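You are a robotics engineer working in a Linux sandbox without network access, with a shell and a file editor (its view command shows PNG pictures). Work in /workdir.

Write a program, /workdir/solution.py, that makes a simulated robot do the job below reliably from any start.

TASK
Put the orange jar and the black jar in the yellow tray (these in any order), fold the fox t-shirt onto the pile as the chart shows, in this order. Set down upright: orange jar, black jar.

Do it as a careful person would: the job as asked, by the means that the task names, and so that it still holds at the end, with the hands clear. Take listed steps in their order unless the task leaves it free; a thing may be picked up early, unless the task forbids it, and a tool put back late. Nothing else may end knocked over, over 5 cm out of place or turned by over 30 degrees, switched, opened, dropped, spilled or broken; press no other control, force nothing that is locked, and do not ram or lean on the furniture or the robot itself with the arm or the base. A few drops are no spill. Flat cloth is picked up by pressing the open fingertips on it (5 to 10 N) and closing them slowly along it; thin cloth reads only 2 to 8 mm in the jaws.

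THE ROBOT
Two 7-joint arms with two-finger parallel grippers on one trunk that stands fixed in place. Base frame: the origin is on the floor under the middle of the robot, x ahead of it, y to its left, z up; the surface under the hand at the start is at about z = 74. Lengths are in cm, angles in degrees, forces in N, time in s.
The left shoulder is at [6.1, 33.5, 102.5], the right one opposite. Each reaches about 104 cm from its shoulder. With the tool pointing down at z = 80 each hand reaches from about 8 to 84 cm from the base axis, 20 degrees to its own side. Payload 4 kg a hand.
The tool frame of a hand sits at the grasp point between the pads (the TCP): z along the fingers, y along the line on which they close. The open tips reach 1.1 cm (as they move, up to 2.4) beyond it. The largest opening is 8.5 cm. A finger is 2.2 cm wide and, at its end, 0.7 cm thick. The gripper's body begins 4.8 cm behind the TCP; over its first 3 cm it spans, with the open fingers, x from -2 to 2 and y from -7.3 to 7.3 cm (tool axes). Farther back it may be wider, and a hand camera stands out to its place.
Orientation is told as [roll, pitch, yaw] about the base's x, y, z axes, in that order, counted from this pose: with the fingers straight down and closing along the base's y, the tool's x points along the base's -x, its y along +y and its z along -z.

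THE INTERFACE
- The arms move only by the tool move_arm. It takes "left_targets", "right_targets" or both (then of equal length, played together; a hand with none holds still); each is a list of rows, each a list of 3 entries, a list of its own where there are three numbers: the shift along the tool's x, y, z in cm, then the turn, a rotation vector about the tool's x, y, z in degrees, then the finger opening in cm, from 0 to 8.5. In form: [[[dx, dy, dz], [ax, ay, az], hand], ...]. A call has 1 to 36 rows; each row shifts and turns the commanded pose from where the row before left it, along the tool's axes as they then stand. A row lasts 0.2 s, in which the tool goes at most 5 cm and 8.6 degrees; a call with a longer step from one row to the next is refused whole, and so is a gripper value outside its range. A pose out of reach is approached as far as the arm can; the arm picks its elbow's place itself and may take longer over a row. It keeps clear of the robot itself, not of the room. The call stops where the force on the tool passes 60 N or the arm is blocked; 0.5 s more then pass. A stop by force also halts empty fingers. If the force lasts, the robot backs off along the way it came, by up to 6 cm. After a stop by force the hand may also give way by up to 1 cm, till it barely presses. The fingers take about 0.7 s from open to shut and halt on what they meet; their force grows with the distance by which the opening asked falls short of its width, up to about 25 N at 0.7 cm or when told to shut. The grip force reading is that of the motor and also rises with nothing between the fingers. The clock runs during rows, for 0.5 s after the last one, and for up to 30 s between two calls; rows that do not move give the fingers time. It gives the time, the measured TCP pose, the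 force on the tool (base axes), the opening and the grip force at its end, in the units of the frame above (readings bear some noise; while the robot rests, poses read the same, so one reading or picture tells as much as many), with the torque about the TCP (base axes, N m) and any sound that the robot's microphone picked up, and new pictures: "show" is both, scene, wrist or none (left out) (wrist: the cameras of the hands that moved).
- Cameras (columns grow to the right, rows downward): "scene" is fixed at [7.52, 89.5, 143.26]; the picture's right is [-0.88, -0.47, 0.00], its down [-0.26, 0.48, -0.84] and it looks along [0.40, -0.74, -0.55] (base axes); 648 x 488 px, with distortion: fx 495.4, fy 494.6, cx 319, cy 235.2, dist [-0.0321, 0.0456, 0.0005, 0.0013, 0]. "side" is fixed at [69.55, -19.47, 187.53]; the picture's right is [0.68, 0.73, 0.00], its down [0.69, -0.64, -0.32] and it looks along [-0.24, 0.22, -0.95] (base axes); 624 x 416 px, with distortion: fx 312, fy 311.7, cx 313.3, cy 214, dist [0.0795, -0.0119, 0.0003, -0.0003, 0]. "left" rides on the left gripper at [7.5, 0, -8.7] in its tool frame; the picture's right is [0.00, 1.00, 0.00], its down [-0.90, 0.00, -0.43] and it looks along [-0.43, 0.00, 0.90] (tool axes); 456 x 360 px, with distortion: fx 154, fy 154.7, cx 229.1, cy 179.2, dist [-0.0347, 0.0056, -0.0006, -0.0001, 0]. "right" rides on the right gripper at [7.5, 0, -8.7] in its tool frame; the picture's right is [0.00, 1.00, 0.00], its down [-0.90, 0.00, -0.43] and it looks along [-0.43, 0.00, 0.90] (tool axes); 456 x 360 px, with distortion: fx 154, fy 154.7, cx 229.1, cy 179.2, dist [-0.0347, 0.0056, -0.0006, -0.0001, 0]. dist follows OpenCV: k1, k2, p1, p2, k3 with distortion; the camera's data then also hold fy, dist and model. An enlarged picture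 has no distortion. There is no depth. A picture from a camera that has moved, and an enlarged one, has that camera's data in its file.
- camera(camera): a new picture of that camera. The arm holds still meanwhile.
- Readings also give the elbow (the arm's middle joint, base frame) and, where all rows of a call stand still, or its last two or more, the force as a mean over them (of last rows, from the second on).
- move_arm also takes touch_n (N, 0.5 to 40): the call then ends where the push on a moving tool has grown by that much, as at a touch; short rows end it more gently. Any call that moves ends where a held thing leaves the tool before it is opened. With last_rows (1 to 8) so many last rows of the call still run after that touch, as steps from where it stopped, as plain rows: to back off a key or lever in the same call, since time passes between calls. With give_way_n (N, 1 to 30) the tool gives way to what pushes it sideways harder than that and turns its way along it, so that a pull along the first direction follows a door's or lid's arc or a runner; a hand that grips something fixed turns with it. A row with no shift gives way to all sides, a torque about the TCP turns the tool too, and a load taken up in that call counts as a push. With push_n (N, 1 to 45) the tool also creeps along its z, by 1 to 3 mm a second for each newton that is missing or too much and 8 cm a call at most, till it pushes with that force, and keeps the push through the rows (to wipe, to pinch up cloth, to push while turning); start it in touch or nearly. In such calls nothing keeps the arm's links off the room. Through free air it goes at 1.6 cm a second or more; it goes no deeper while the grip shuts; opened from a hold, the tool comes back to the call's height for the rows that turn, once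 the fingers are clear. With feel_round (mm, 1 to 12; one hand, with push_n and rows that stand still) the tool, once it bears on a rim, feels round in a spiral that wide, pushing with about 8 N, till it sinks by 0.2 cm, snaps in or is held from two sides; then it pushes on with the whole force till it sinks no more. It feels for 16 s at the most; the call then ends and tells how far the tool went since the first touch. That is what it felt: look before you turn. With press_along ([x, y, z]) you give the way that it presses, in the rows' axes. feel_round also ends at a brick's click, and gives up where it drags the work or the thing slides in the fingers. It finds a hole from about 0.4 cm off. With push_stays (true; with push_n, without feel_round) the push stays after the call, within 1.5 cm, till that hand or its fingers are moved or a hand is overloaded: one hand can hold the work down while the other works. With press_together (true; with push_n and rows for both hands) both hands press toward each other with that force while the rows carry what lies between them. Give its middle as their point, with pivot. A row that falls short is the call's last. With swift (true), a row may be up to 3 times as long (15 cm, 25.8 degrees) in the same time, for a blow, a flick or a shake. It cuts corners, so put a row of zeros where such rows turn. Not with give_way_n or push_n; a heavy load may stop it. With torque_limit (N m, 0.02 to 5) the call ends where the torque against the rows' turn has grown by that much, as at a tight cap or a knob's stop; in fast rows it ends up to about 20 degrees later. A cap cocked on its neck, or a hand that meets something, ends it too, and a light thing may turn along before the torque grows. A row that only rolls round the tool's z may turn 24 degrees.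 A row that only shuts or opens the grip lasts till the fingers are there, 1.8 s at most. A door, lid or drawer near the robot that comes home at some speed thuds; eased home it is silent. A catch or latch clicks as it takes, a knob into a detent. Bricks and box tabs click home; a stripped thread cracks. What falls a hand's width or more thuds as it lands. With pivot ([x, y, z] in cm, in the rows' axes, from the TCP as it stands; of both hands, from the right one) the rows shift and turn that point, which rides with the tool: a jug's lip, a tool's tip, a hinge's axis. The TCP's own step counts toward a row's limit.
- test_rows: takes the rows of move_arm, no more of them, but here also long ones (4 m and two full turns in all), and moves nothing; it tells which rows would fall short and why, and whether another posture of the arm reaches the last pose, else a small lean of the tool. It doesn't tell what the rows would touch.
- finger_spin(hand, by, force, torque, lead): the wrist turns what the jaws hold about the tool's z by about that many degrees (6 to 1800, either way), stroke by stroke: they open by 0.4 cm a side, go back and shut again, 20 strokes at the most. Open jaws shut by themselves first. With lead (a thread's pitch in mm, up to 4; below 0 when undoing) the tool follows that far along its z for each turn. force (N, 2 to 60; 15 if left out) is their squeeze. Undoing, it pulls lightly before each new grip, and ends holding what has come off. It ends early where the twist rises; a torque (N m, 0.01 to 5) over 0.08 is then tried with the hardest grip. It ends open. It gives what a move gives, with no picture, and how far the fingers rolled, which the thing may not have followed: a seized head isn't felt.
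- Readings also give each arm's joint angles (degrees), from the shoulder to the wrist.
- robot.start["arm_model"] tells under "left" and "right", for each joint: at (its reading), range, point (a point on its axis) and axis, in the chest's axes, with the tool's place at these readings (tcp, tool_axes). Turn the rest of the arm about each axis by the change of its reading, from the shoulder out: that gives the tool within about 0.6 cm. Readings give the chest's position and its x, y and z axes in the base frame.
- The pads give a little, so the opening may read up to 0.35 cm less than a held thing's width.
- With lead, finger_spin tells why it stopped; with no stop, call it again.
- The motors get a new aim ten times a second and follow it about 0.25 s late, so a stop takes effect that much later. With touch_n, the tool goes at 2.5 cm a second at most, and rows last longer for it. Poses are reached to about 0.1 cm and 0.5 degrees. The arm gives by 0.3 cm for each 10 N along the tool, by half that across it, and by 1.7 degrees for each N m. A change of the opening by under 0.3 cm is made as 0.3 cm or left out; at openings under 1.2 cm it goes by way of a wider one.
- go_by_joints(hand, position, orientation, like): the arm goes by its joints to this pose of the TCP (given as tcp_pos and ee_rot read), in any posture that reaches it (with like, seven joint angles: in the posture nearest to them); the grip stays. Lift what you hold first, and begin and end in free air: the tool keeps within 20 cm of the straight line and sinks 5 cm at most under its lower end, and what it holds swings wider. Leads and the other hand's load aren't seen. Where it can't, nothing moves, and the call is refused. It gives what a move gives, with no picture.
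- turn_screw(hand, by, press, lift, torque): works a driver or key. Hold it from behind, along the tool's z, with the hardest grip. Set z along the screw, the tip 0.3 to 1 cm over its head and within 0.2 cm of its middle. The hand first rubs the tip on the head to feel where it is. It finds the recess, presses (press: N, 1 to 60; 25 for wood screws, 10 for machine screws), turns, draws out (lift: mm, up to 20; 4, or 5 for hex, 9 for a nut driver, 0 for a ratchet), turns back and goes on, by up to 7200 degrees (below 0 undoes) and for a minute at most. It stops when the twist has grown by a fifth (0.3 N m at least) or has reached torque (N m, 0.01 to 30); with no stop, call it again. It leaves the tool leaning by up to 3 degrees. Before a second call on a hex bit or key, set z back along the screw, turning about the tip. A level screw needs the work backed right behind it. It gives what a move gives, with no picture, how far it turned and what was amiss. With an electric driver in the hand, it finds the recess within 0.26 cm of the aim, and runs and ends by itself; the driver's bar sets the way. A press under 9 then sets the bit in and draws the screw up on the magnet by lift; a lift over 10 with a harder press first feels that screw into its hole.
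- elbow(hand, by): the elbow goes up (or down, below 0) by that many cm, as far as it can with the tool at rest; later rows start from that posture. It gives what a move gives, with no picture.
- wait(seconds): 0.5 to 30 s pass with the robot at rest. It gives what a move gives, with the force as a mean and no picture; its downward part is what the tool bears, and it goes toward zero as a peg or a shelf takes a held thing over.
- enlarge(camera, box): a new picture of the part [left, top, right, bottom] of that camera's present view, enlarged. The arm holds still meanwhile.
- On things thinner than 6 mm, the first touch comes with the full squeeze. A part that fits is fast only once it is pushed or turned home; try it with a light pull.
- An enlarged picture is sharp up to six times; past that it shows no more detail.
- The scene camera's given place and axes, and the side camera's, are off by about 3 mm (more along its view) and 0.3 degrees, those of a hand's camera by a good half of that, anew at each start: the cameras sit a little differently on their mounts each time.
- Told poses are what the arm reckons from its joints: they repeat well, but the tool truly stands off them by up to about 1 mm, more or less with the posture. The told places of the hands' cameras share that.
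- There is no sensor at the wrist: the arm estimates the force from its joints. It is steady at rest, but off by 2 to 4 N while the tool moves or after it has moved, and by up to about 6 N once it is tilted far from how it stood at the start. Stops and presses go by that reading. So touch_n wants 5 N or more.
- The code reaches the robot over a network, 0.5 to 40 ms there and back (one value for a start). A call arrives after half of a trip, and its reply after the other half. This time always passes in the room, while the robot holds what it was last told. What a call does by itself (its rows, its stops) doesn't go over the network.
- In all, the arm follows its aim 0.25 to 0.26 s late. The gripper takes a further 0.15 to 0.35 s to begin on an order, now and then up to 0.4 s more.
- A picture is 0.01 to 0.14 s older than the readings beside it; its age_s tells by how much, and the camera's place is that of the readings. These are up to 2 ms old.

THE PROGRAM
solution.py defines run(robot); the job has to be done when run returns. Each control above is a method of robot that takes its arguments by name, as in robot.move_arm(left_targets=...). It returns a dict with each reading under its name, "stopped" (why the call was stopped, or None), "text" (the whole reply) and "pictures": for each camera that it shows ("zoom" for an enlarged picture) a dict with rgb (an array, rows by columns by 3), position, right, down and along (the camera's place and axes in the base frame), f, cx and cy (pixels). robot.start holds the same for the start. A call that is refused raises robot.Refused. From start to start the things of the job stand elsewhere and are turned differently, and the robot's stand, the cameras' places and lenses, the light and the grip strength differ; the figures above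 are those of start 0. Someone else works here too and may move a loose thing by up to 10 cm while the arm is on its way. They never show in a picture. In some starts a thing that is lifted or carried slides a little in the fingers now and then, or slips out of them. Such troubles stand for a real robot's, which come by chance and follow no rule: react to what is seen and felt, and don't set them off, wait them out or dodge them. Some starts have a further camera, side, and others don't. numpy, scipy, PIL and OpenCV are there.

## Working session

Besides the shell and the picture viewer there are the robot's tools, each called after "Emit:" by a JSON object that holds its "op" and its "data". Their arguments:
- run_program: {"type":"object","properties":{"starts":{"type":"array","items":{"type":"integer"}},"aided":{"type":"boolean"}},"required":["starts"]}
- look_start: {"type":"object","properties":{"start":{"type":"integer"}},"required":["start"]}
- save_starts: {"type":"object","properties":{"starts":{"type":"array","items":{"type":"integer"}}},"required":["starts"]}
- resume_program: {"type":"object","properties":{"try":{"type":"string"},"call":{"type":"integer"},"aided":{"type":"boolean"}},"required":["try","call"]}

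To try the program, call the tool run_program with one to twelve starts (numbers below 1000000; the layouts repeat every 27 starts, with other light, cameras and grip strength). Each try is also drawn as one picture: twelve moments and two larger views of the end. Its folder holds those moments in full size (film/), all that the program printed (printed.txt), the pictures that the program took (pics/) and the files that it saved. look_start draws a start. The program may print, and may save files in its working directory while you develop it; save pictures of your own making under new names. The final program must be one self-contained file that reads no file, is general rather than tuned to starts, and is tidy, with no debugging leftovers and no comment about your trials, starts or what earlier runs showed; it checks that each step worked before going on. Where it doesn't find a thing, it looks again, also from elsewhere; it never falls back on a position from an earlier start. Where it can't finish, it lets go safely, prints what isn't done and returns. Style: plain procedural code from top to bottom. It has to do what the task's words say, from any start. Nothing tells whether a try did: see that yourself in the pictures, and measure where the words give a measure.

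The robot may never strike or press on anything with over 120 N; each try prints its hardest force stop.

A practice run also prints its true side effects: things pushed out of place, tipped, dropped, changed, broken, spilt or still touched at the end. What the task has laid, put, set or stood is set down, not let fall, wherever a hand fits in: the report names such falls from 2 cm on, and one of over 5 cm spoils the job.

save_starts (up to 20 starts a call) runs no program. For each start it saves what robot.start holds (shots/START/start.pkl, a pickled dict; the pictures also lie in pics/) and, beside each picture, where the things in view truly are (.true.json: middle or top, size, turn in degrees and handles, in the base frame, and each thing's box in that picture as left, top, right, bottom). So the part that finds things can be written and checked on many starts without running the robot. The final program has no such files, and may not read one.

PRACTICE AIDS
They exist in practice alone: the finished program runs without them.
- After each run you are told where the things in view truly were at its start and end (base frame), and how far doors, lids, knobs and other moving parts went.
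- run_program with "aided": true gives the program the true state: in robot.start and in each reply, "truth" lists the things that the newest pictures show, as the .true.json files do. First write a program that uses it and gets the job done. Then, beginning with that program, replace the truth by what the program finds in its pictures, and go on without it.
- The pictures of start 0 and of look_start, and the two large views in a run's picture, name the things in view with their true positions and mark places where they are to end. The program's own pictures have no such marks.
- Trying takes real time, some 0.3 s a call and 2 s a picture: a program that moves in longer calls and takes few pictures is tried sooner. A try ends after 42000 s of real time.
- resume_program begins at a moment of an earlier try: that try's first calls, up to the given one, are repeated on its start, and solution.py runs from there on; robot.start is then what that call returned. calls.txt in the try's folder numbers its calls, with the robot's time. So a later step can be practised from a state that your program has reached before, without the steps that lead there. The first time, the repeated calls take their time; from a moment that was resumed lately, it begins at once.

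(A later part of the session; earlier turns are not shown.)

```bash
cd /workdir && python3 dev/build.py dev/e15.py && tail -12 solution.py && ls tmp/src_023 && cat src/d_jars.py src/e_cloth.py
```

```text
built 1579
    watch(name,(pose_of('left')[:3]+pose_of('right')[:3])/2-[0,0,2+down],size,cams=('scene',))
def setV(k):
    e=[0,0.5,0.5][k%3]
    V.update(give=[0.6,0.8][k//6],hline=8.0,sline=8.2,hend=-0.9,toe=12,tslide=2.2,tbite=[1.3,1.7,1.7][k%3],topen=[4,4.6,4.6][k%3],ttilt=[6,6,0][k%3],
             path=[(14,25),(14,20-e),(8.5,18.5-e),(-1+e,10.5),(-6.2+e,5),(-8.0+e,2.2)],spat=[None,[(-8,0),(-11,-2),(-11,2),(-14,2),(-14,-2)]][k%2],
             pats=[(4,-1.5),(4,1.5),(0.5,1.5),(0.5,-1.5),(-3,-1.5),(-3,1.5),(-8,2.5),(-8,-2.5)])
_run=run
def run(robot):
    setV(START()//27%12); state['reading']=robot.start; log(V)
    try: _run(robot)
    except Exception as e:
        import traceback; log(traceback.format_exc()); print('EXC',e)
a_motion.py
b_pictures.py
c_room.py
d_jars.py
e_cloth.py
f_spread.py
g_fold.py
h_pile.py
i_run.py
# ---------------------------------------------------------------- the jars

JARS = {"black jar": ("dark", 0.45), "orange jar": ("orange", 0.3)}
JAR_GRIP = 3.5


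def outline_contrast(layer, outline, normals):
    """How much higher a map layer is just inside than just outside each of these outlines."""
    steps = sample(layer, outline - 0.3 * normals) - sample(layer, outline + 0.3 * normals)
    return np.sort(np.sign(steps) * np.sqrt(np.abs(steps)))[..., :-7].mean(-1)


def jar_outline(view, place, axis):
    """Points and normals round the patch of table that a jar hides: standing, or lying along the bearing given."""
    along = np.array([0.0, 0.0, 1.0]) if axis is None else np.append(unit(axis), 0)
    across = np.append(unit((axis or 0) + 90), 0)
    ring = unit(np.arange(0, 360, 20)).T @ np.array([across, np.cross(along, across)]) * (JAR_WIDTH / 2 - 0.05)
    middle = at(place, (JAR_HEIGHT if axis is None else JAR_WIDTH) / 2 + TRAY_FLOOR * in_tray(place))
    rays = np.vstack([middle + ring + end * along * JAR_HEIGHT / 2 for end in (-1, 1)]) - view["position"]
    hull = hull_of(view["position"][:2] + rays[:, :2] * (TABLE - view["position"][2]) / rays[:, 2:])
    points = evenly_round(hull, 28)
    tangents = np.roll(points, -1, 0) - np.roll(points, 1, 0)
    return points, tangents[:, ::-1] * [1, -1] / np.linalg.norm(tangents, axis=1, keepdims=True)


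def find_jar(view, name):
    """The middle of a jar on the table or in the tray, and the bearing along which it lies (None if it stands)."""
    colour, least = JARS[name]
    plain = np.median(view[colour][view["table"] > 0]) if view["table"].max() > 0 else 0
    table = mask_of(view, "seen") & on_table()
    layer = np.where(table, to_map(view, 0, view[colour]), plain).astype(np.float32)
    free = grown(table, -2) & (to_local(state["chart"], MAP_XY)[..., 0] < 0) & ~pile_cover(view)
    free &= ~grown(grown(mask_of(view, "teal", JAR_HEIGHT / 2), -1.0), 3)
    spot = (cv2.GaussianBlur(layer, (0, 0), 7) - cv2.GaussianBlur(layer, (0, 0), 12)) * free * grown(layer > 0, 1.5)

    def fitted(place, axis):
        for step, count in ((0.4, 9), (0.1, 7)):
            shifts = step * (np.indices((count, count)).reshape(2, -1).T - count // 2)
            outline, normals = jar_outline(view, place, axis)
            contrast = outline_contrast(layer, outline + shifts[:, None], normals)
            place = place + shifts[contrast >= contrast.max() - 0.01].mean(0)
        return contrast.max(), place, axis

    peaks = (spot > 0) & (spot == cv2.dilate(spot, np.ones((9, 9))))
    guesses = MAP_XY[peaks][np.argsort(-spot[peaks])[:5]].astype(float)
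    guesses += (view["position"][:2] - guesses) * JAR_HEIGHT / 2 / (view["position"][2] - TABLE)
    fits = [fitted(guess, axis) for guess in guesses for axis in [None, *range(0, 180, 10)]]
    contrast, place, axis = max(fits, key=lambda fit: fit[0], default=(0, None, None))
    log("   jar", name, place, axis, contrast, sorted(round(float(f[0]), 2) for f in fits if (f[2] is None) != (axis is None))[-1:])  #DBG
    return (place, axis) if contrast > least else (None, None)


def in_tray(places, margin=-1.0):
    return np.all(np.abs(to_local(state["tray"], places)) - margin < [TRAY_LENGTH / 2, TRAY_WIDTH / 2], -1)


def look_for_jars(hand):
    """Where the jars are, and which of them seem to lie on their side; the tray's place is renewed too."""
    places, tipped = {}, {}
    middle = np.array([state["edge"] + 24, state["tray"][1]])
    for shift, distance in (((0, 0), 44), ((0, -16), 48), ((0, 16), 48), ((12, 0), 48), ((0, -32), 48), ((0, 32), 48)):
        view = look_down(hand, middle + shift, distance, 30, heading=90)
        tray = find_tray(view)
        if tray is not None:
            state["tray"] = tray
        for name in JARS.keys() - places.keys():
            place, axis = find_jar(view, name)
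            if place is not None:
                places[name], tipped[name] = place, axis is not None
        if len(places) == len(JARS):
            break
    log("JARS", {k: np.round(v, 1).tolist() for k, v in places.items()}, tipped, state["tray"])  #DBG
    return places, tipped


def jar_heading(hand, place, others):
    """A heading at which the open fingers pass the other jar and the tray's rim."""
    def cost(heading):
        fingers = np.array([place + side * unit(heading + 90) for side in (-6, -4, 4, 6)])
        room = [np.linalg.norm(fingers - other, axis=1).min() - JAR_WIDTH / 2 for other in others]
        rim = np.abs(to_local(state["tray"], fingers[1:3])) - [TRAY_LENGTH / 2, TRAY_WIDTH / 2]
        return abs(heading - outward(hand, place)) / 200 - min(room + [np.abs(rim.max(1)).min(), 4])

    return min(outward(hand, place) + np.arange(-90, 91, 10), key=cost)


def holds_jar(hand):
    return JAR_WIDTH - 0.8 < width_of(hand) < JAR_WIDTH + 0.4


def let_go_and_rise(hand, opening=6.0):
    opened = changed(pose_of(hand), opening=opening)
    move({hand: opened})
    move({hand: changed(opened, (0, 0, max(0, TABLE + 13 - opened[2])))}, pace=3)


def grip_jar(hand, place, heading, height, opening):
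    move({hand: make_pose(hand, at(place, 8.5), heading, opening)})
    if move({hand: make_pose(hand, at(place, height + TRAY_FLOOR * in_tray(place)), heading, opening)}, pace=1, touch_n=12):
        move({hand: changed(pose_of(hand), opening=0)})
        if holds_jar(hand):
            return True
    let_go_and_rise(hand, opening)
    return False


def pick_jar(hand, name, place, others):
    for _ in range(4):
        heading = jar_heading(hand, place, others)
        travel({hand: make_pose(hand, at(place - 1.5 * unit(heading), 11), heading, 7.5)})
        seen, axis = find_jar(look(hand), name)
        if seen is None or axis is not None:
            return False
        moved, place = norm(seen - place), seen
        if moved < 1.2:
            break
    return grip_jar(hand, place, heading, JAR_GRIP, 7.5)


def lid_bearing(view, name, place, axis):
    """The bearing of a lying jar's lid, which is its wider end."""
    across = np.arange(-3, 3, 0.02)
    widths = []
    for end in (1, -1):
        points = [[at(to_world([*place, axis], [end * along, side]), JAR_WIDTH / 2) for side in across] for along in (1.6, 1.8, 2.0)]
        profile = cv2.remap(view[JARS[name][0]], project(view, points).astype(np.float32), None, cv2.INTER_LINEAR).mean(0)
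        slope = ndimage.gaussian_filter1d(profile, 3, order=1)
        widths.append(across[np.argmin(slope * (across > 1.6))] - across[np.argmax(slope * (across < -1.6))])
    log("   lid", axis, np.array(widths))  #DBG
    return axis if widths[0] > widths[1] else axis + 180


def stand_jar_up(hand, name, place, others):
    """Lays a tipped jar across the arm's reach on a free spot, takes it aslant and turns it onto its foot.

    Returns False if a close look shows that the jar is standing after all.
    """
    view = look_down(hand, place, 24, 8, outward(hand, place) + 90, -15 * unit(outward(hand, place)))
    place, axis = find_jar(view, name)
    if axis is None:
        return place is None
    heading = outward(hand, place) + 45 + wrap(axis - outward(hand, place) - 45, 180)
    lid_side = np.sign(unit(lid_bearing(view, name, place, axis)) @ unit(heading))
    spots = [SHOULDER[hand][:2] + reach * unit(angle) for reach in (38, 44, 50) for angle in range(-60, 31, 10)]
    spot = max(spots, key=lambda spot: -0.05 * norm(spot - place) + min(
        [16, clearance(at(spot, 0)), 2 * (spot[0] - state["edge"])] + [norm(spot - other) - 2 for other in others]))
    if not grip_jar(hand, place, heading, 2.6, 6.5):
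        return True
    across = outward(hand, spot) + 90
    lean = unit(across) * (-40 if lid_side > 0 else 50)
    steps = [([make_pose(hand, at(place, 9), heading, 0), make_pose(hand, at(spot, 9), across, 0),
               make_pose(hand, at(spot, 4), across, 0)], {"pace": 3}),
             (make_pose(hand, at(spot, 2.6), across, 0), {"pace": 0.4, "touch_n": 7}),
             ([make_pose(hand, at(spot, 2.6), across, 5.2), make_pose(hand, at(spot, 2.75), across, 5.2, lean / 2),
               make_pose(hand, at(spot, 2.6), across, 5.2, lean), make_pose(hand, at(spot, 2.6), across, 0, lean)], {}),
             ([make_pose(hand, at(spot, 5), across, 0, lean),
               make_pose(hand, at(spot, 5), across, 0, lean + 90 * lid_side * unit(across))], {"pace": 2}),
             (make_pose(hand, at(spot, 2.6), across, 0, lean + 90 * lid_side * unit(across)), {"pace": 0.4, "touch_n": 7})]
    for way, options in steps:
        if holds_jar(hand):
            move({hand: way}, **options)
    let_go_and_rise(hand, 7.5)
    return True


def free_slot(place, others):
    """The end of the tray that is farther from a jar in it, or else from the jar that is still to come."""
    slots = to_world(state["tray"], [[-3.3, 0], [3.3, 0]])
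    return max(slots, key=lambda slot: norm(slot - others[0]) if others else -norm(slot - place))


def slide_in_fingers(hand, view, name):
    """How far the held jar has slid down, from where the far edge of its lid shows."""
    pose = measured_pose(hand)
    slides = np.arange(-0.6, 4, 0.1)
    edge = np.array([[[-JAR_WIDTH / 2, side, JAR_GRIP - JAR_HEIGHT + slide] for slide in slides] for side in (-0.4, 0, 0.4)])
    pixels = project(view, pose[:3] + edge @ tool_axes(pose).T).astype(np.float32)
    profile = cv2.remap(view["whole"][JARS[name][0]], pixels, None, cv2.INTER_LINEAR).mean(0)
    return max(0.0, slides[np.argmax(profile > (profile.min() + profile.max()) / 2)] - 0.3)


def place_jar(hand, name, others):
    """Carries the held jar low over the tray's rim and sets it down; False if it got lost on the way."""
    start = pose_of(hand)
    way = np.linspace(start[:2], free_slot(start[:2], others), 40)
    crowded = any(np.linalg.norm(way - other, axis=1).min() < 8 and not in_tray(other) for other in others)
    height = JAR_GRIP + (JAR_HEIGHT if crowded else TRAY_RIM) + 2.4
    before_rim = way[max(0, np.argmax(in_tray(way, 5)) - 1)]
    move({hand: [make_pose(hand, at(place, height), start[3], 0) for place in (start, before_rim)]}, pace=[2, 3])
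    slide = slide_in_fingers(hand, look(hand), name)
    for _ in range(4):
        slot = free_slot(start[:2], others)
        heading = outward(hand, slot) + wrap(state["tray"][2] - outward(hand, slot), 180)
        if abs(wrap(bearing(state["tray"][:2] - slot) - outward(hand, slot))) < 150:
            heading = bearing(state["tray"][:2] - slot)
        if holds_jar(hand):
            move({hand: [make_pose(hand, at(pose_of(hand), height + slide), pose_of(hand)[3], 0),
                         make_pose(hand, at(slot - 4 * unit(heading), height + slide), heading, 0)]}, pace=3)
        if not holds_jar(hand):
            let_go_and_rise(hand, 7.5)
            return False
        view = look(hand)
        tray, slide = find_tray(view), slide_in_fingers(hand, view, name)
        log("TRAY", tray, "slide", slide)  #DBG
        if tray is None:
            height = min(height + 7, 24)
            continue
        moved = norm(tray[:2] - state["tray"][:2])
        state["tray"] = tray
        if moved < 1.2:
            break
    slot = free_slot(start[:2], others)
    move({hand: [make_pose(hand, at(place, level + slide), heading, 0)
                 for place, level in ((pose_of(hand), height), (slot, height), (slot, 7.5))]}, pace=3)
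    if holds_jar(hand):
        move({hand: make_pose(hand, at(slot, JAR_GRIP + TRAY_FLOOR - 0.3), heading, 0)}, pace=0.4, touch_n=7)
    held = holds_jar(hand)
    let_go_and_rise(hand, 5.6)
    return held


def put_jars_in_tray():
    """Returns the jars that do not stand in the tray in the end."""
    hand = "left" if state["tray"][1] > -8 else "right"
    for _ in range(12):
        places, tipped = look_for_jars(hand)
        waiting = [name for name in places if tipped[name] or not in_tray(places[name])]
        if not waiting:
            break
        name = min(waiting, key=lambda jar: norm(places[jar] - state["tray"][:2]))
        others = [place for other, place in places.items() if other != name]
        if tipped[name] and stand_jar_up(hand, name, places[name], others):
            continue
        if not in_tray(places[name]) and pick_jar(hand, name, places[name], others):
            place_jar(hand, name, others)
    return [name for name in JARS if name not in places or name in waiting]


# ---------------------------------------------------------------- handling cloth

HOVER = 8.0


def level_pose(hand, point, heading, opening, lean=0.0):
    """A pose with both fingertips on the table at the point, leaning along its heading more if the reach needs it."""
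    sign = np.sign(unit(heading) @ unit(outward(hand, point)) + 1e-6)
    for extra in range(0, 49, 4):
        pose = tips_at(np.array([*point, 0, heading, *((lean + sign * extra) * unit(heading)), opening]), 0)
        if strain(hand, pose) <= 0:
            break
    return pose


def grip_choices(hand, point, closing, opening, leeway=30.0, turn=0.0, camera_side=None, target=None):
    """Costs and poses of pinches at a point that close about along a bearing and leave room to turn after, best first."""
    choices = []
    for heading in closing + 90 + np.arange(0, 360, 15):
        for lean in (0, -14, 14):
            pose = level_pose(hand, point, outward(hand, point) + wrap(heading - outward(hand, point)), opening, lean)
            roll = pose[3] + turn - outward(hand, point if target is None else target)
            cost = awkwardness(hand, pose) + (norm(pose[4:6]) / 18) ** 2 + (wrap(heading - 90 - closing, 180) / leeway) ** 2
            cost += max(0, abs(roll) - 135) ** 2 / 300 + abs(roll) / 300
            if camera_side is not None:
                cost += 1.5 * (1 - unit(heading) @ unit(camera_side))
            choices.append((cost, pose))
    return sorted(choices, key=lambda choice: choice[0])


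def grip_pair(wishes, orders=(HANDS, HANDS[::-1])):
    """The hands and poses for two pinches at once, with the arms clear of each other there and at the targets."""
    pairs = []
    for hands in orders:
        sides = [[(cost, pose, arm_balls(hand, pose),
                   arm_balls(hand, held_pose(hand, at(wish.get("target", wish["point"]), 3), pose[3], pose[4:6])))
                  for cost, pose in grip_choices(hand, **wish)[:28]] for hand, wish in zip(hands, wishes)]
        for one in sides[0]:
            for other in sides[1]:
                gap = min(gap_between(one[2], other[2]), gap_between(one[3], other[3]))
                pairs.append((one[0] + other[0] + max(0, 5 - gap) ** 2 / 2, dict(zip(hands, (one[1], other[1]))), gap))
    best = min(pairs, key=lambda pair: pair[0])
    log("  pair", best[0], best[2], *[x for item in best[1].items() for x in item])  #DBG
    return best[1]


def held_pose(hand, point, heading, lean=(0, 0)):
    """A pose for a hand that holds cloth: the wrist keeps its winding and stays short of its stops."""
    pose = make_pose(hand, point, heading, 0, lean)
    centre = outward(hand, wrist_of(pose))
    pose[3] = np.clip(heading, centre - 165, centre + 165)
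    return pose


def hover(grips, highest=20.0):
    """Brings the hands to a hand's width over these poses, coming down on them from no higher than is given."""
    ways = {}
    for hand, grip in grips.items():
        levels = (np.clip(pose_of(hand)[2] - TABLE, HOVER, highest), HOVER)
        ways[hand] = [changed(held_pose(hand, at(grip, level), grip[3], grip[4:6]), opening=grip[6]) for level in levels]
    return travel(ways)


def holds_cloth(hands):
    return all(0.09 < width_of(hand) < 1.8 for hand in hands)


def pinch(grips, level=0.0):
    """Presses the open fingertips on the cloth and closes them along it."""
    press = 0.15
    if not move({hand: [tips_at(grip, level + 1.5), tips_at(grip, level - press)] for hand, grip in grips.items()},
                pace=[4, 0.9]):
        return False
    move({hand: tips_at(changed(grip, opening=0), level - press) for hand, grip in grips.items()})
    return holds_cloth(grips)


def release(hands, opening=4.0, rise=8.0):
    move({hand: [changed(pose_of(hand), opening=opening), changed(pose_of(hand), (0, 0, rise), opening)] for hand in hands}, pace=3)


def set_cloth_down():
    """Lowers whatever cloth the hands hold, and lets go of it."""
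    ways = {}
    for hand in HANDS:
        pose = pose_of(hand)
        if holds_cloth([hand]):
            lower = [changed(pose, (0, 0, -drop)) for drop in np.arange(0, pose[2] - tips_at(pose, 1)[2])]
            ways[hand] = [pose, *itertools.takewhile(lambda low: troubles(hand, low)[0] < 2, lower)][-1]
    if ways:
        move(ways, pace=3)
    release(HANDS)


def wish(point, height, heading, lean=(0, 0), opening=0.0):
    """Like a pose, but with the place of the fingertips and their height above the table."""
    return np.array([*point, height, heading, *lean, opening], float)


def pose_for(wished):
    pose = tips_at(wished, wished[2])
    pose[:2] -= 2.3 * tool_axes(pose)[:2, 2]
    return pose


def troubles(hand, pose):
    """How much a pose is near things, near the end of the wrist's roll, cramped and strained."""
    wrist = wrist_of(pose)
    centres, radii = hand_balls(pose)
    room = min(clearance(centres, radii)[radii > 1.5].min(), (centres[:, 2] - radii)[radii > 2].min() - TABLE + 1)
    return np.maximum(0, [2 * (2 - room), (abs(pose[3] - outward(hand, wrist)) - 145) / 6,
                          (29 - norm((wrist - SHOULDER[hand])[:2])) / 1.5, 3 * strain(hand, pose)])


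def settle(wishes, leeway, guess):
    """Turns and leans the hands from what is wished, about as far as the leeway allows, till the arms are at ease.

    The leeway is in degrees: of the heading, of the lean along the heading and of the lean across it.
    """
    def poses(changes):
        return {hand: pose_for(wished + [0, 0, 0, turn, *to_world([0, 0, wished[3] + turn], lean), 0])
                for (hand, wished), (turn, *lean) in zip(wishes.items(), changes.reshape(-1, 3))}

    def misses(changes):
        hands = poses(changes).items()
        gaps = [gap_between(*[arm_balls(hand, changed(pose, (0, 0, rise))) for hand, pose in hands]) + rise / 8
                for rise in (0, HOVER) if len(hands) == 2]
        return np.hstack([((changes - 0.6 * guess).reshape(-1, 3) / leeway).ravel(), 1.2 * (6 - min(gaps + [6])),
                          *[troubles(hand, pose) for hand, pose in hands]])

    best = optimize.least_squares(misses, guess + 1, lambda changes: optimize.approx_fprime(changes, misses, 0.3),
                                  x_scale=10, ftol=0.01, max_nfev=25)
    return 2 * best.cost, poses(best.x), best.x


def plan(courses, leeways):
    """The easiest way for the hands to follow these courses of wishes: poses for each hand.

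    Either hand may take a course, with its camera on either side; a dict of courses fixes the hands.
    """
    if isinstance(courses, dict):
        shares = [courses]
    else:
        shares = [dict(zip(hands, courses)) for hands in (HANDS, HANDS[::-1])]
    options = []
    for share in shares:
        for flips in itertools.product((0, 180), repeat=len(share)):
            option, winding = {}, 0
            for (hand, course), flip in zip(share.items(), flips):
                rolls = np.array([wished[3] + flip - outward(hand, wished) for wished in course])
                middle = (rolls.min() + rolls.max()) / 2
                option[hand] = np.array(course) + [0, 0, 0, flip + wrap(middle) - middle, 0, 0, 0]
                winding += (wrap(middle) / 150) ** 2
            options.append([winding, option, [], np.zeros(3 * len(share))])
    while True:
        best = min(options, key=lambda option: option[0])
        cost, option, steps, changes = best
        if len(steps) == len(leeways):
            ways = {hand: np.array([step[hand] for step in steps]) for hand in option}
            log_plan(cost, ways)  #DBG
            return ways
        more, poses, best[3] = settle({hand: course[len(steps)] for hand, course in option.items()}, leeways[len(steps)], changes)
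        best[0] += more
        steps.append(poses)


PINCHING, CARRYING, STEADY, LAYING = (14, 14, 2), (30, 25, 25), (10, 14, 20), (14, 20, 15)


def pinch_edges(grips, inward):
    """Presses each hand's inner finger on the cloth and gathers the edge against it with the outer one."""
    if not move({hand: [tips_at(grip, 3), tips_at(grip, 1.5), tips_at(grip, -0.2)] for hand, grip in grips.items()},
                pace=[4, 1.6, 0.9]):
        return False
    ways = {}
    for hand, grip in grips.items():
        give = measured_pose(hand)[2] - tips_at(grip, -0.2)[2]
        press = 0.2 + np.clip(V["give"] - give, 0, 0.5)
        closing = unit(grip[3] + 90) * np.sign(unit(grip[3] + 90) @ unit(inward))
        ways[hand] = [tips_at(changed(grip, [*(closing * (grip[6] - opening) / 2), 0], opening), -press)
                      for opening in (*np.linspace(grip[6], 1.3, int(grip[6] + 0.5)), 0, 0)]
    move(ways)
    log("pinched")  #DBG
    return holds_cloth(grips)


def slide_off(hands, way, slide):
    """Opens the hands a little and moves them on along a bearing, which strokes the held edge flat."""
    move({hand: [changed(pose_of(hand), [*(far * unit(way)), up], 1.9)
                 for far, up in ((0, 0), (slide, 0), (slide + 1, 1.5), (slide, 4), (0, HOVER))] for hand in hands},
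         pace=[1, 1.2, 2, 4, 4])


# ---------------------------------------------------------------- seeing the shirt
# The shirt's frame lies in its middle and points from the collar to the hem.

def shirt_in(view, height=0.2):
    """The part of the table that the shirt covers in a view."""
    tray = hidden_by(view, rectangle(state["tray"], TRAY_LENGTH, TRAY_WIDTH), JAR_HEIGHT + 1)
    cloth = mask_of(view, "teal", height) | (mask_of(view, "warm", height) & on_table() & ~grown(tray, 1.5))
    parts = blobs(grown(grown(cloth & ~pile_cover(view) & ~chart_cover(view), 0.2), -0.2), 40)
    if not parts:
        return np.zeros(MAP_SHAPE, bool)
    return grown(grown(drawn(outline_of(parts[0])), -0.4), 0.4)


def look_at_shirt(distance=58.0):
    """A view of the whole shirt, with its mask and outline."""
    centre = state["shirt"]
    for attempt in range(5):
        hand = "left" if centre[1] > 12 else "right"
        view = look_down(hand, centre, distance, 0.6 * distance if attempt == 0 else None)
        mask = shirt_in(view)
        if area_of(mask) > 100:
            outline = outline_of(mask).astype(float)
            centre = state["shirt"] = (outline.min(0) + outline.max(0)) / 2
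            if attempt >= 2 or mask_of(view, "seen")[grown(mask, 0.8)].all():
                return {**view, "mask": mask, "outline": outline}
        else:
            centre = np.array([state["edge"] + 32, np.interp(attempt, [0, 3], [state["pile"][1], state["tray"][1]])])
        distance = min(distance + 6, 64)
    raise Unfinished("the shirt was lost from sight")


def corner_toward(outline, direction, inset):
    """The point just inside the outline's outermost corner along a bearing, and the bearing into the cloth."""
    tip = np.argmax(outline @ unit(direction))
    sides = [outline[(tip + step) % len(outline)] - outline[tip] for step in (18, -18)]
    inward = bearing(sides[0] / norm(sides[0]) - sides[1] / norm(sides[1])) + 90
    return outline[tip] + inset * unit(inward), inward


def long_axis(outline):
    """The bearing of an outline's longest chord, from its right end to its left."""
    hull = hull_of(outline)
    chords = (hull[:, None] - hull).reshape(-1, 2)
    return 110 + wrap(bearing(max(chords, key=norm)) - 110, 180)


def extent(outline, start, direction):
    """How far an outline reaches from a point along a bearing."""
    local = to_local([*start, direction], outline)
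    return float(local[np.argmax(local[:, 0] - 100 * np.maximum(0, np.abs(local[:, 1]) - 0.2)), 0])


def fit_shirt(view, guess, half_widths):
    """The frame of the flat shirt from its outline, and how far hem, sides and shoulders are from where they should be.

    A side's half width is None while that side is not folded in.
    """
    parts = []
    for side, half in zip((1, -1), half_widths):
        corner, chest, shoulder = (15.6, 16.3, 12.5) if half is None else (half, half, half - 1)
        parts += [np.linspace(*np.array(ends) * [1, side], 8) for ends in (
            ([22, 1], [22, corner - 1]), ([21, corner], [-1, chest]), ([-21.8, 6], [-22 + 0.45 * (shoulder - 5.6), shoulder]))]
    parts = np.array(parts + [[[-20.7 - 1.2 * (across / 5.4) ** 2, across] for across in np.linspace(-5, 5, 8)]])
    distances = distances_to(view["mask"])

    def misses(values):
        skew = np.where(parts[..., :1] > 0, values[3], values[4])
        return sample(distances, to_world(values, parts + skew * parts[..., ::-1] * [1, 0]))

    fit = optimize.least_squares(lambda values: np.append(misses(values), 3 * values[3:]), [*guess, 0, 0],
                                 loss="soft_l1", f_scale=0.5, diff_step=None, x_scale=[1, 1, 3, 0.05, 0.05],
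                                 jac=lambda values: optimize.approx_fprime(
                                     values, lambda v: np.append(misses(v), 3 * v[3:]), [0.1, 0.1, 0.3, 0.005, 0.005]))
    return fit.x[:3], misses(fit.x)


def box_along(view, frame):
    """The frame, length and width of the rectangle round the shirt, turned about like the frame given."""
    box = box_around(view["outline"])[0]
    box[2] = frame[2] + wrap(box[2] - frame[2], 90)
    return box, *np.ptp(to_local(box, view["outline"]), axis=0)
```

```bash
cd /workdir && cat src/f_spread.py src/g_fold.py src/h_pile.py src/i_run.py
```

```text
# ---------------------------------------------------------------- spreading the shirt

SHIRT_LENGTH = 44.0
FLAT_HALF = np.array([[22, 15.6], [-3.8, 16.4], [-3, 20], [-11.5, 23], [-17.8, 15], [-22, 5.6]])
SHAKEN_HALF = np.array([[20, 18], [-2, 18], [-3, 25], [-14, 25]])


def choose_place(half_outline, leeway):
    """The frame for an outline that leaves most room around it, with its far corners in reach of both hands."""
    outline = np.vstack([half_outline, half_outline[::-1] * [1, -1]])
    rim = np.linspace(outline, np.roll(outline, -1, 0), 4, endpoint=False).reshape(-1, 2)

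    def cost(frame):
        points = to_world(frame, np.vstack([rim, rim / 2]) + [0, 1])
        room = clearance(np.column_stack([points, np.full(len(points), TABLE + 2)]))
        reach = max(norm(corner - SHOULDER[hand][:2]) for corner in to_world(frame, outline[[0, -1]]) for hand in HANDS)
        return (np.sum(np.maximum(0, 9 - room) ** 3) / 30 + 4 * max(0, state["edge"] + 3 - points[:, 0].min()) ** 2
                + max(0, reach - 84) ** 2 / leeway ** 2 * 4 + (frame[2] / leeway) ** 2 + abs(frame[1]) / 20 + (frame[0] - 52) ** 2 / 100)

    between = (state["tray"][1] + state["pile"][1]) / 2
    best = np.array([state["edge"] + 27, between, 0])
    for steps in ([3, 4, 8], [1, 1.3, 3], [0.3, 0.4, 1]):
        best = min(best + steps * (np.indices((7, 7, 7)).reshape(3, -1).T - 3), key=cost)
    return best


def drag_into_reach(view):
    """Pulls the shirt's left end out of the heap with the right hand, to where the left hand can take it."""
    point, inward = corner_toward(view["outline"], long_axis(view["outline"]) - 12, 1.5)
    grip = grip_choices("right", point, inward + 90, 4.0, 60, camera_side=inward + 180)[0][1]
    straight = outward("left", point) + 180

    def cost(pull):
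        room = clearance([at(point + share * pull, 2) for share in (0.4, 0.7, 1)])
        return (np.sum(np.maximum(0, [6, 7, 8] - room) ** 2) + awkwardness("right", changed(grip, [*pull, 1]))
                + max(0, norm(point + pull - SHOULDER["left"][:2]) - 83) ** 2 / 20
                + (wrap(bearing(pull) - straight) / 25) ** 2 + (norm(pull) - 20) ** 2 / 80)

    pull = min((far * unit(straight + turn) for far in range(16, 40, 2) for turn in range(-60, 41, 5)), key=cost)
    log("DRAG", point, pull, wrap(bearing(pull) - straight), cost(pull), clearance(at(point + pull, 2)))  #DBG
    if hover({"right": grip}) and pinch({"right": grip}):
        move({"right": [held_pose("right", at(point + share * pull, height), grip[3])
                        for share, height in ((0.15, 7), (0.85, 7), (1, 2.9))]}, pace=4)
    release(["right"])
    state["shirt"] = state["shirt"] + pull / 2


def hang_and_lay(wishes, work, length, end, direction, span):
    """Lifts the shirt by two corners, pulls it taut and draws it onto the table, to end that far along the workplace."""
    points = np.array([wish["point"] for wish in wishes])
    turn = wrap(work[2] + 90 - bearing(points[0] - points[1]))
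    grips = grip_pair([{**wish, "turn": turn} for wish in wishes], [HANDS])
    if not (hover(grips) and pinch(grips)):
        release(HANDS)
        return

    def both(stations):
        return {hand: [held_pose(hand, at(middle + side * apart / 2 * unit(work[2] + 90 - (1 - share) * turn), height),
                                 grips[hand][3] + share * turn) for middle, height, apart, share in stations]
                for hand, side in zip(HANDS, (1, -1))}

    middle, apart = points.mean(0), norm(points[0] - points[1])
    start = to_world(work, [end - direction * (length + 3), 0])
    high = max(length + 9, 45)
    if not move(both([(middle, 9, apart, 0), (middle + 0.2 * (work[:2] - middle), high, apart, 0.5), (start, high, span[0], 1)])):
        move(both([(start, high, span[0], 1)]))
    if holds_cloth(HANDS):
        move(both([(start, high, span[1], 1)]), pace=0.5, touch_n=6)
    apart = norm(measured_pose("left")[:3] - measured_pose("right")[:3]) * 0.97
    log("APART", apart)  #DBG
    move(both([(to_world(work, [end - direction * back, 0]), height, apart, 1) for back, height in (
        (length + 3, high), (length + 2, length + 4), (length / 2, length / 2 + 1), (4, 5), (0, 2.9))]), pace=4)
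    if pose_of("left")[2] > TABLE + 5:
        set_cloth_down()
    else:
        release(HANDS)
    state["shirt"] = work[:2]


def spread_shirt():
    """Gets the shirt flat and face down: first by its cuffs, then by its hem corners. Returns a view of it and its frame."""
    work, shaken = choose_place(FLAT_HALF, 6), choose_place(SHAKEN_HALF, 10)
    log("WORK", work, shaken)  #DBG
    tolerance = 0.8
    view = look_at_shirt(46)
    for _ in range(10):
        outline, area, axis = view["outline"], area_of(view["mask"]), long_axis(view["outline"])
        log("STAGE", area, np.ptp(outline @ unit(axis)), axis)  #DBG
        if area > 1200:
            frame, misses = fit_shirt(view, [*state["shirt"], work[2]], (None, None))
            log("FIT", frame, np.abs(misses).mean())  #DBG
            if np.abs(misses).mean() < tolerance:
                return view, frame
            tolerance += 0.3
        if area > 680:
            corners = [corner_toward(outline, shaken[2] + turn, 2.6)[0] for turn in (36, -30)]
            hang_and_lay([dict(point=corner, closing=shaken[2] + 90, opening=3) for corner in corners], work, 41, 20, 1, (24, 31))
        elif np.ptp(outline @ unit(axis)) > 29:
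            cuffs = [corner_toward(outline, direction, 1.7) for direction in (axis, axis + 183)]
            hang_and_lay([dict(point=cuff, closing=inward + 90, opening=3.8, leeway=60, camera_side=inward + 180)
                          for cuff, inward in cuffs], shaken, 30, -11, -1, (39, 45))
        else:
            drag_into_reach(view)
        view = look_at_shirt()
    raise Unfinished("the shirt could not be spread flat")


# ---------------------------------------------------------------- folding the shirt

FOLDED_HALF = 8.5


def fold_over(ways, direction, pace, slide):
    """Pinches an edge, carries it along the ways and strokes it down; if one hand loses it, the other goes on."""
    grips = {hand: way[0] for hand, way in ways.items()}
    if not (hover(grips, HOVER) and pinch_edges(grips, direction)):
        release(grips)
        return
    if not move({hand: way[1:] for hand, way in ways.items()}, pace=pace) and not holds_cloth(ways):
        move({hand: way[-1] for hand, way in ways.items()}, pace=pace)
    slide_off(ways, direction, slide)


def pat(frame, spots, height):
    """Presses the cloth down to a height at these spots, with the open fingertips."""
    hand = "left" if frame[1] > 0 else "right"
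    heading = outward(hand, frame) + wrap(frame[2] - outward(hand, frame))
    pats = [tips_at(make_pose(hand, at(to_world(frame, spot), height), heading, 6.0), height) for spot in spots]
    if travel({hand: changed(pats[0], (0, 0, 7)), other_than(hand): aside(other_than(hand), frame)}):
        move({hand: [changed(pose, (0, 0, rise)) for pose in pats for rise in (3.5, 0, 0, 3.5)]}, pace=1.8)


def side_courses(view, frame, side):
    """The hands' wishes for folding a side in by its hem corner and its sleeve, as far as these still lie out."""
    inward = frame[2] - side * 90
    outline = to_local(frame, view["outline"]) * [1, side]
    hem = outline[np.argmax(outline @ [1, 0.4]), 0] - 2.2
    sleeve = np.clip(outline[np.argmax(outline[:, 1] - 0.2 * np.abs(outline[:, 0] + 11)), 0], -12.5, -9)
    courses = []
    for along, line, lean, low in ((hem, V["hline"], 15, 1.1), (sleeve, V["sline"], 5, 1.6)):
        across = np.mean([extent(outline, [along + step, 0], 90) for step in (-1, 0, 1)]) - 2.1
        flap = across - line
        if flap < 2:
            continue
        course = [wish(to_world(frame, [along, side * (across + 1.7)]), 0, inward + 90, unit(inward), 3.4)]
        for share, rise, tilt in ((0.6, 0.45, 0.2), (0, 0.8, 0.5), (-0.6, 0.5, 0.8), (0.7 / flap - 1, 0, 1)):
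            course.append(wish(to_world(frame, [along, side * (line + share * flap)]), max(low, rise * flap),
                               inward + 90, -tilt * lean * unit(inward)))
        courses.append(course)
    return courses


def fold_sides(view, frame):
    """Folds both sides in; returns a view of the strip."""
    for side, before, after in ((1, (None, None), (FOLDED_HALF, None)), (-1, (FOLDED_HALF, None), None)):
        for _ in range(3):
            courses = side_courses(view, frame, side)
            if not courses:
                break
            fold_over(plan(courses, [PINCHING] + [CARRYING] * 3 + [LAYING]), frame[2] - side * 90, 2.5, 2.6)
            view = look_at_shirt()
            if len(side_courses(view, frame, side)) == 2:
                frame = fit_shirt(view, frame, before)[0]
        log("SIDE", (side * to_local(frame, view["outline"])[:, 1]).max())  #DBG
        if abs((side * to_local(frame, view["outline"])[:, 1]).max() - FOLDED_HALF) > 3:
            raise Untidy("a side of the shirt did not fold in")
        if after:
            frame = fit_shirt(view, frame, after)[0]
    return view


def hem_courses(view, frame):
    """The hands' wishes for folding the hem up to the collar."""
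    outline = to_local(frame, view["outline"])
    hem, shoulders = (np.array([extent(outline, [along, 0], 90), -extent(outline, [along, 0], -90)]) for along in (18.5, -15))
    half = max(np.ptp(hem) / 2 - 1.8, 5)
    courses = {}
    for hand, side in zip(HANDS, (1, -1)):
        across = hem.mean() + side * half
        first = np.array([extent(outline, [0, across], 0) - 2, across])
        last = np.array([outline[:, 0].min() + V["hend"] + 2, shoulders.mean() + side * (half + 0.2)])
        lean = 14 * unit(frame[2] - side * 90)
        courses[hand] = [wish(to_world(frame, first + [1.8, 0]), 0, frame[2] + 90, lean - 2 * unit(frame[2]), 3.6)]
        for share, rise in ((0.12, 0.38), (0.3, 0.72), (0.5, 0.92), (0.7, 0.76), (0.88, 0.42), (1, 0)):
            courses[hand].append(wish(to_world(frame, first + share * (last - first)),
                                      max(1.8, rise * (first[0] - last[0]) / 2), frame[2] + 90, lean))
    return courses


def fold_hem(view, frame):
    """Folds the strip in two; returns the packet's frame."""
    for _ in range(4):
        frame, length, width = box_along(view, frame)
        log("BOX", frame, length, width)  #DBG
        if width > PILE_WIDTH + 3:
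            break
        if length < PILE_LENGTH + 3:
            return frame
        if length < SHIRT_LENGTH - 5:
            break
        if V["spat"]: pat(frame, V["spat"], 1.2)  #DBG
        fold_over(plan(hem_courses(view, frame), [PINCHING] + [STEADY] * 6), frame[2] + 180, 3.5, 2.8)
        view = look_at_shirt()
    raise Untidy("the shirt did not fold into a square packet")


# ---------------------------------------------------------------- laying the shirt on the pile

def push_pile(shift):
    """Slides the pile sideways, with both fingertips of the right hand low against its side."""
    pile = state["pile"]
    inward = pile[2] + 90 * np.sign(shift @ unit(pile[2] + 90))
    touch = pile[:2] - PILE_WIDTH / 2 * unit(inward)
    start, end = touch - 2.2 * unit(inward), touch + shift
    lean = np.clip(1.8 * (start[1] - state["wall"] - 10), -8, 35) * unit(inward)
    heading = outward("right", touch) + wrap(inward - outward("right", touch))
    way = [pose_for(wish(point, height, heading, lean, 8.5)) for point, height in (
        (start, 14), (start, 7), (start, 0.8), (end, 0.8), (end - 3 * unit(inward), 0.8), (end - 4 * unit(inward), 14))]
    if travel({"right": way[:2]}) and move({"right": way[2]}, pace=0.5, touch_n=9):
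        if move({"right": way[3]}, pace=0.5, touch_n=14):
            state["pile"] = pile + [*shift, 0]
            move({"right": way[4:]}, pace=2)
    move({"right": changed(pose_of("right"), (0, 0, way[0][2] + 1 - pose_of("right")[2]))})
    look_at_pile()


def bring_pile_into_reach():
    """Slides the pile to the left if the left hand could not get to its far edge; tells whether it did."""
    def lean_needed(shift):
        return norm(make_pose("left", at(to_world(state["pile"], [14, 6.5]) + shift, PILE_HEIGHT + 20), 0, 0)[4:6])

    for pushes in range(4):
        if lean_needed(0) < 55:
            return pushes > 0
        shifts = np.outer(np.arange(2, 30), unit(90 + state["pile"][2] / 2))
        push_pile(min(shifts, key=lambda shift: abs(lean_needed(shift) - 46)))
    raise Unfinished("the pile could not be brought into reach of both hands")


def put_pile_back(home):
    for _ in range(3):
        shift = home[:2] - state["pile"][:2]
        if abs(shift @ unit(home[2] + 90)) < 1.2:
            return
        push_pile(shift)


def turning_courses(view, frame):
    """The hands' wishes for lifting the packet by its fold and drawing it over the pile's far edge, other side up.

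    The hands lean about as they must at the pile from the start, or the hanging packet would twist;
    they toe in a little as they lift, which keeps the folded sides closed.
    """
    pile, toe = state["pile"], V["toe"]
    outline = to_local(frame, view["outline"])
    fold = extent(outline, [0, 0], 0)
    sides = np.array([extent(outline, [fold - 3, 0], 90), -extent(outline, [fold - 3, 0], -90)])
    half = max(np.ptp(sides) / 2 - 2.4, 4.5)
    apart = 44 - 3.1 * half + toe
    farthest = make_pose("left", at(to_world(pile, [14, half]), PILE_HEIGHT + 20), 0, 0)
    room = to_world(pile, [[14, -half], [-13, -half]])[:, 1].min() - state["wall"]
    leans = {"right": np.clip(1.8 * (room - 8.5), 0, apart)}
    leans["left"] = np.clip(max(farthest[4:6] @ unit(pile[2] - 90), 2 * apart - leans["right"]), apart, 54 + toe)
    log("PACKET", fold, outline[:, 0].min(), sides, *leans.values())  #DBG
    courses = {}
    for hand, side in zip(HANDS, (1, -1)):
        across = sides.mean() + side * half
        along = extent(outline, [0, across], 0) - V["tbite"]
        courses[hand] = [wish(to_world(frame, [along - back, across]), height, frame[2] + 90,
                              (leans[hand] - less) * unit(frame[2] - side * 90) - V["ttilt"] * unit(frame[2]), opening)
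                         for back, height, less, opening in ((0, 0, toe, V["topen"]), (1, 5, toe, 0), (6, PILE_HEIGHT + 25, 0, 0))]
        courses[hand] += [wish(to_world(pile, [ahead, side * (half + 0.1)]), PILE_HEIGHT + height, pile[2] + 90,
                               leans[hand] * unit(pile[2] - side * 90)) for ahead, height in V["path"]]
    return courses


def pinch_fold(grips, inward):
    """Pinches the packet's fold with both hands; a hand whose jaws show too few layers takes a deeper bite."""
    pinch(grips)
    for depth in (0.4, 0.8):
        enough = np.clip(max(map(width_of, HANDS)) - 0.2, 0.47, 0.6)
        thin = [hand for hand in HANDS if width_of(hand) < enough]
        log("FOLDW", *map(width_of, HANDS))  #DBG
        if not thin:
            break
        release(thin, grips["left"][6], 2.5)
        pinch({hand: changed(grips[hand], [*(depth * unit(inward)), 0], grips[hand][6] + depth) for hand in thin})
    log("FOLDW", *map(width_of, HANDS))  #DBG
    return holds_cloth(HANDS)


def turn_onto_pile(frame):
    """Turns the packet over onto the pile."""
    for _ in range(3):
        look_at_pile()
        view = look_at_shirt(44)
        frame, length, width = box_along(view, frame)
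        if length > PILE_LENGTH + 4 or width > PILE_WIDTH + 4:
            break
        ways = plan(turning_courses(view, frame), [(8, 5, 2)] + [(8, 5, 14)] * (2 + len(V["path"])))
        grips = {hand: way[0] for hand, way in ways.items()}
        if not (hover(grips, HOVER) and pinch_fold(grips, frame[2] + 180)
                and move({hand: way[1] for hand, way in ways.items()}, pace=3) and holds_cloth(HANDS)):
            set_cloth_down()
            continue
        if not (move({hand: way[2:] for hand, way in ways.items()}, pace=[4, 4.8, 3] + [2.5] * 4) and holds_cloth(HANDS)):
            set_cloth_down()
            break
        slide_off(HANDS, state["pile"][2] + 180, V["tslide"])
        return
    raise Untidy("the folded shirt could not be turned onto the pile")


def check_pile():
    """Makes sure that the shirt lies square on the pile, fox up and with nothing sticking out."""
    view = look_down("right", state["pile"][:2], 44, 22, heading=90)
    top = find_pile(view, PILE_HEIGHT + 2.6)
    cloth = blobs(grown(grown(mask_of(view, "teal", PILE_HEIGHT + 1.5), -0.4), 0.4), 150)
    if top is None or not cloth:
        raise Untidy("the fox does not show on the pile")
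    overhang = (np.abs(to_local(state["pile"], outline_of(cloth[0]))) - [PILE_LENGTH / 2, PILE_WIDTH / 2]).max()
    log("CHECK", to_local(state["pile"], top), wrap(top[2] - state["pile"][2]), overhang)  #DBG
    if overhang > 3 or norm(top[:2] - state["pile"][:2]) > 4 or abs(wrap(top[2] - state["pile"][2])) > 15:
        raise Untidy("the shirt does not lie square on the pile")


# ---------------------------------------------------------------- the job

def fold_shirt_onto_pile():
    home = state["pile"].copy()
    view, frame = spread_shirt()
    view = fold_sides(view, frame)
    frame = fold_hem(view, frame)
    pushed = bring_pile_into_reach()
    turn_onto_pile(frame)
    check_pile()
    pat(state["pile"], V["pats"], PILE_HEIGHT + 1.6)
    stereo("pile", state["pile"], 7)  #DBG
    if pushed:
        put_pile_back(home)
    check_pile()


def run(robot):
    begin(robot)
    undone = ["the jars are not in the tray", "the shirt is not folded onto the pile"]
    try:
        survey_front()
        look_at_pile()
        survey_back()
        if put_jars_in_tray():
            raise Unfinished("a jar could not be set upright in the tray")
        undone.pop(0)
        fold_shirt_onto_pile()
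        if put_jars_in_tray():
            print("Not done: the jars no longer stand in the tray.")
    except (Unfinished, robot.Refused) as reason:
        log("UNFINISHED", reason)  #DBG
        print(f"Not done: {'; '.join(undone)} ({reason}).")
        set_cloth_down()
    travel({hand: aside(hand, (0, 0)) for hand in HANDS})
    watch("end", at(state["pile"], 5), 13, cams=("scene",))  #DBG
```

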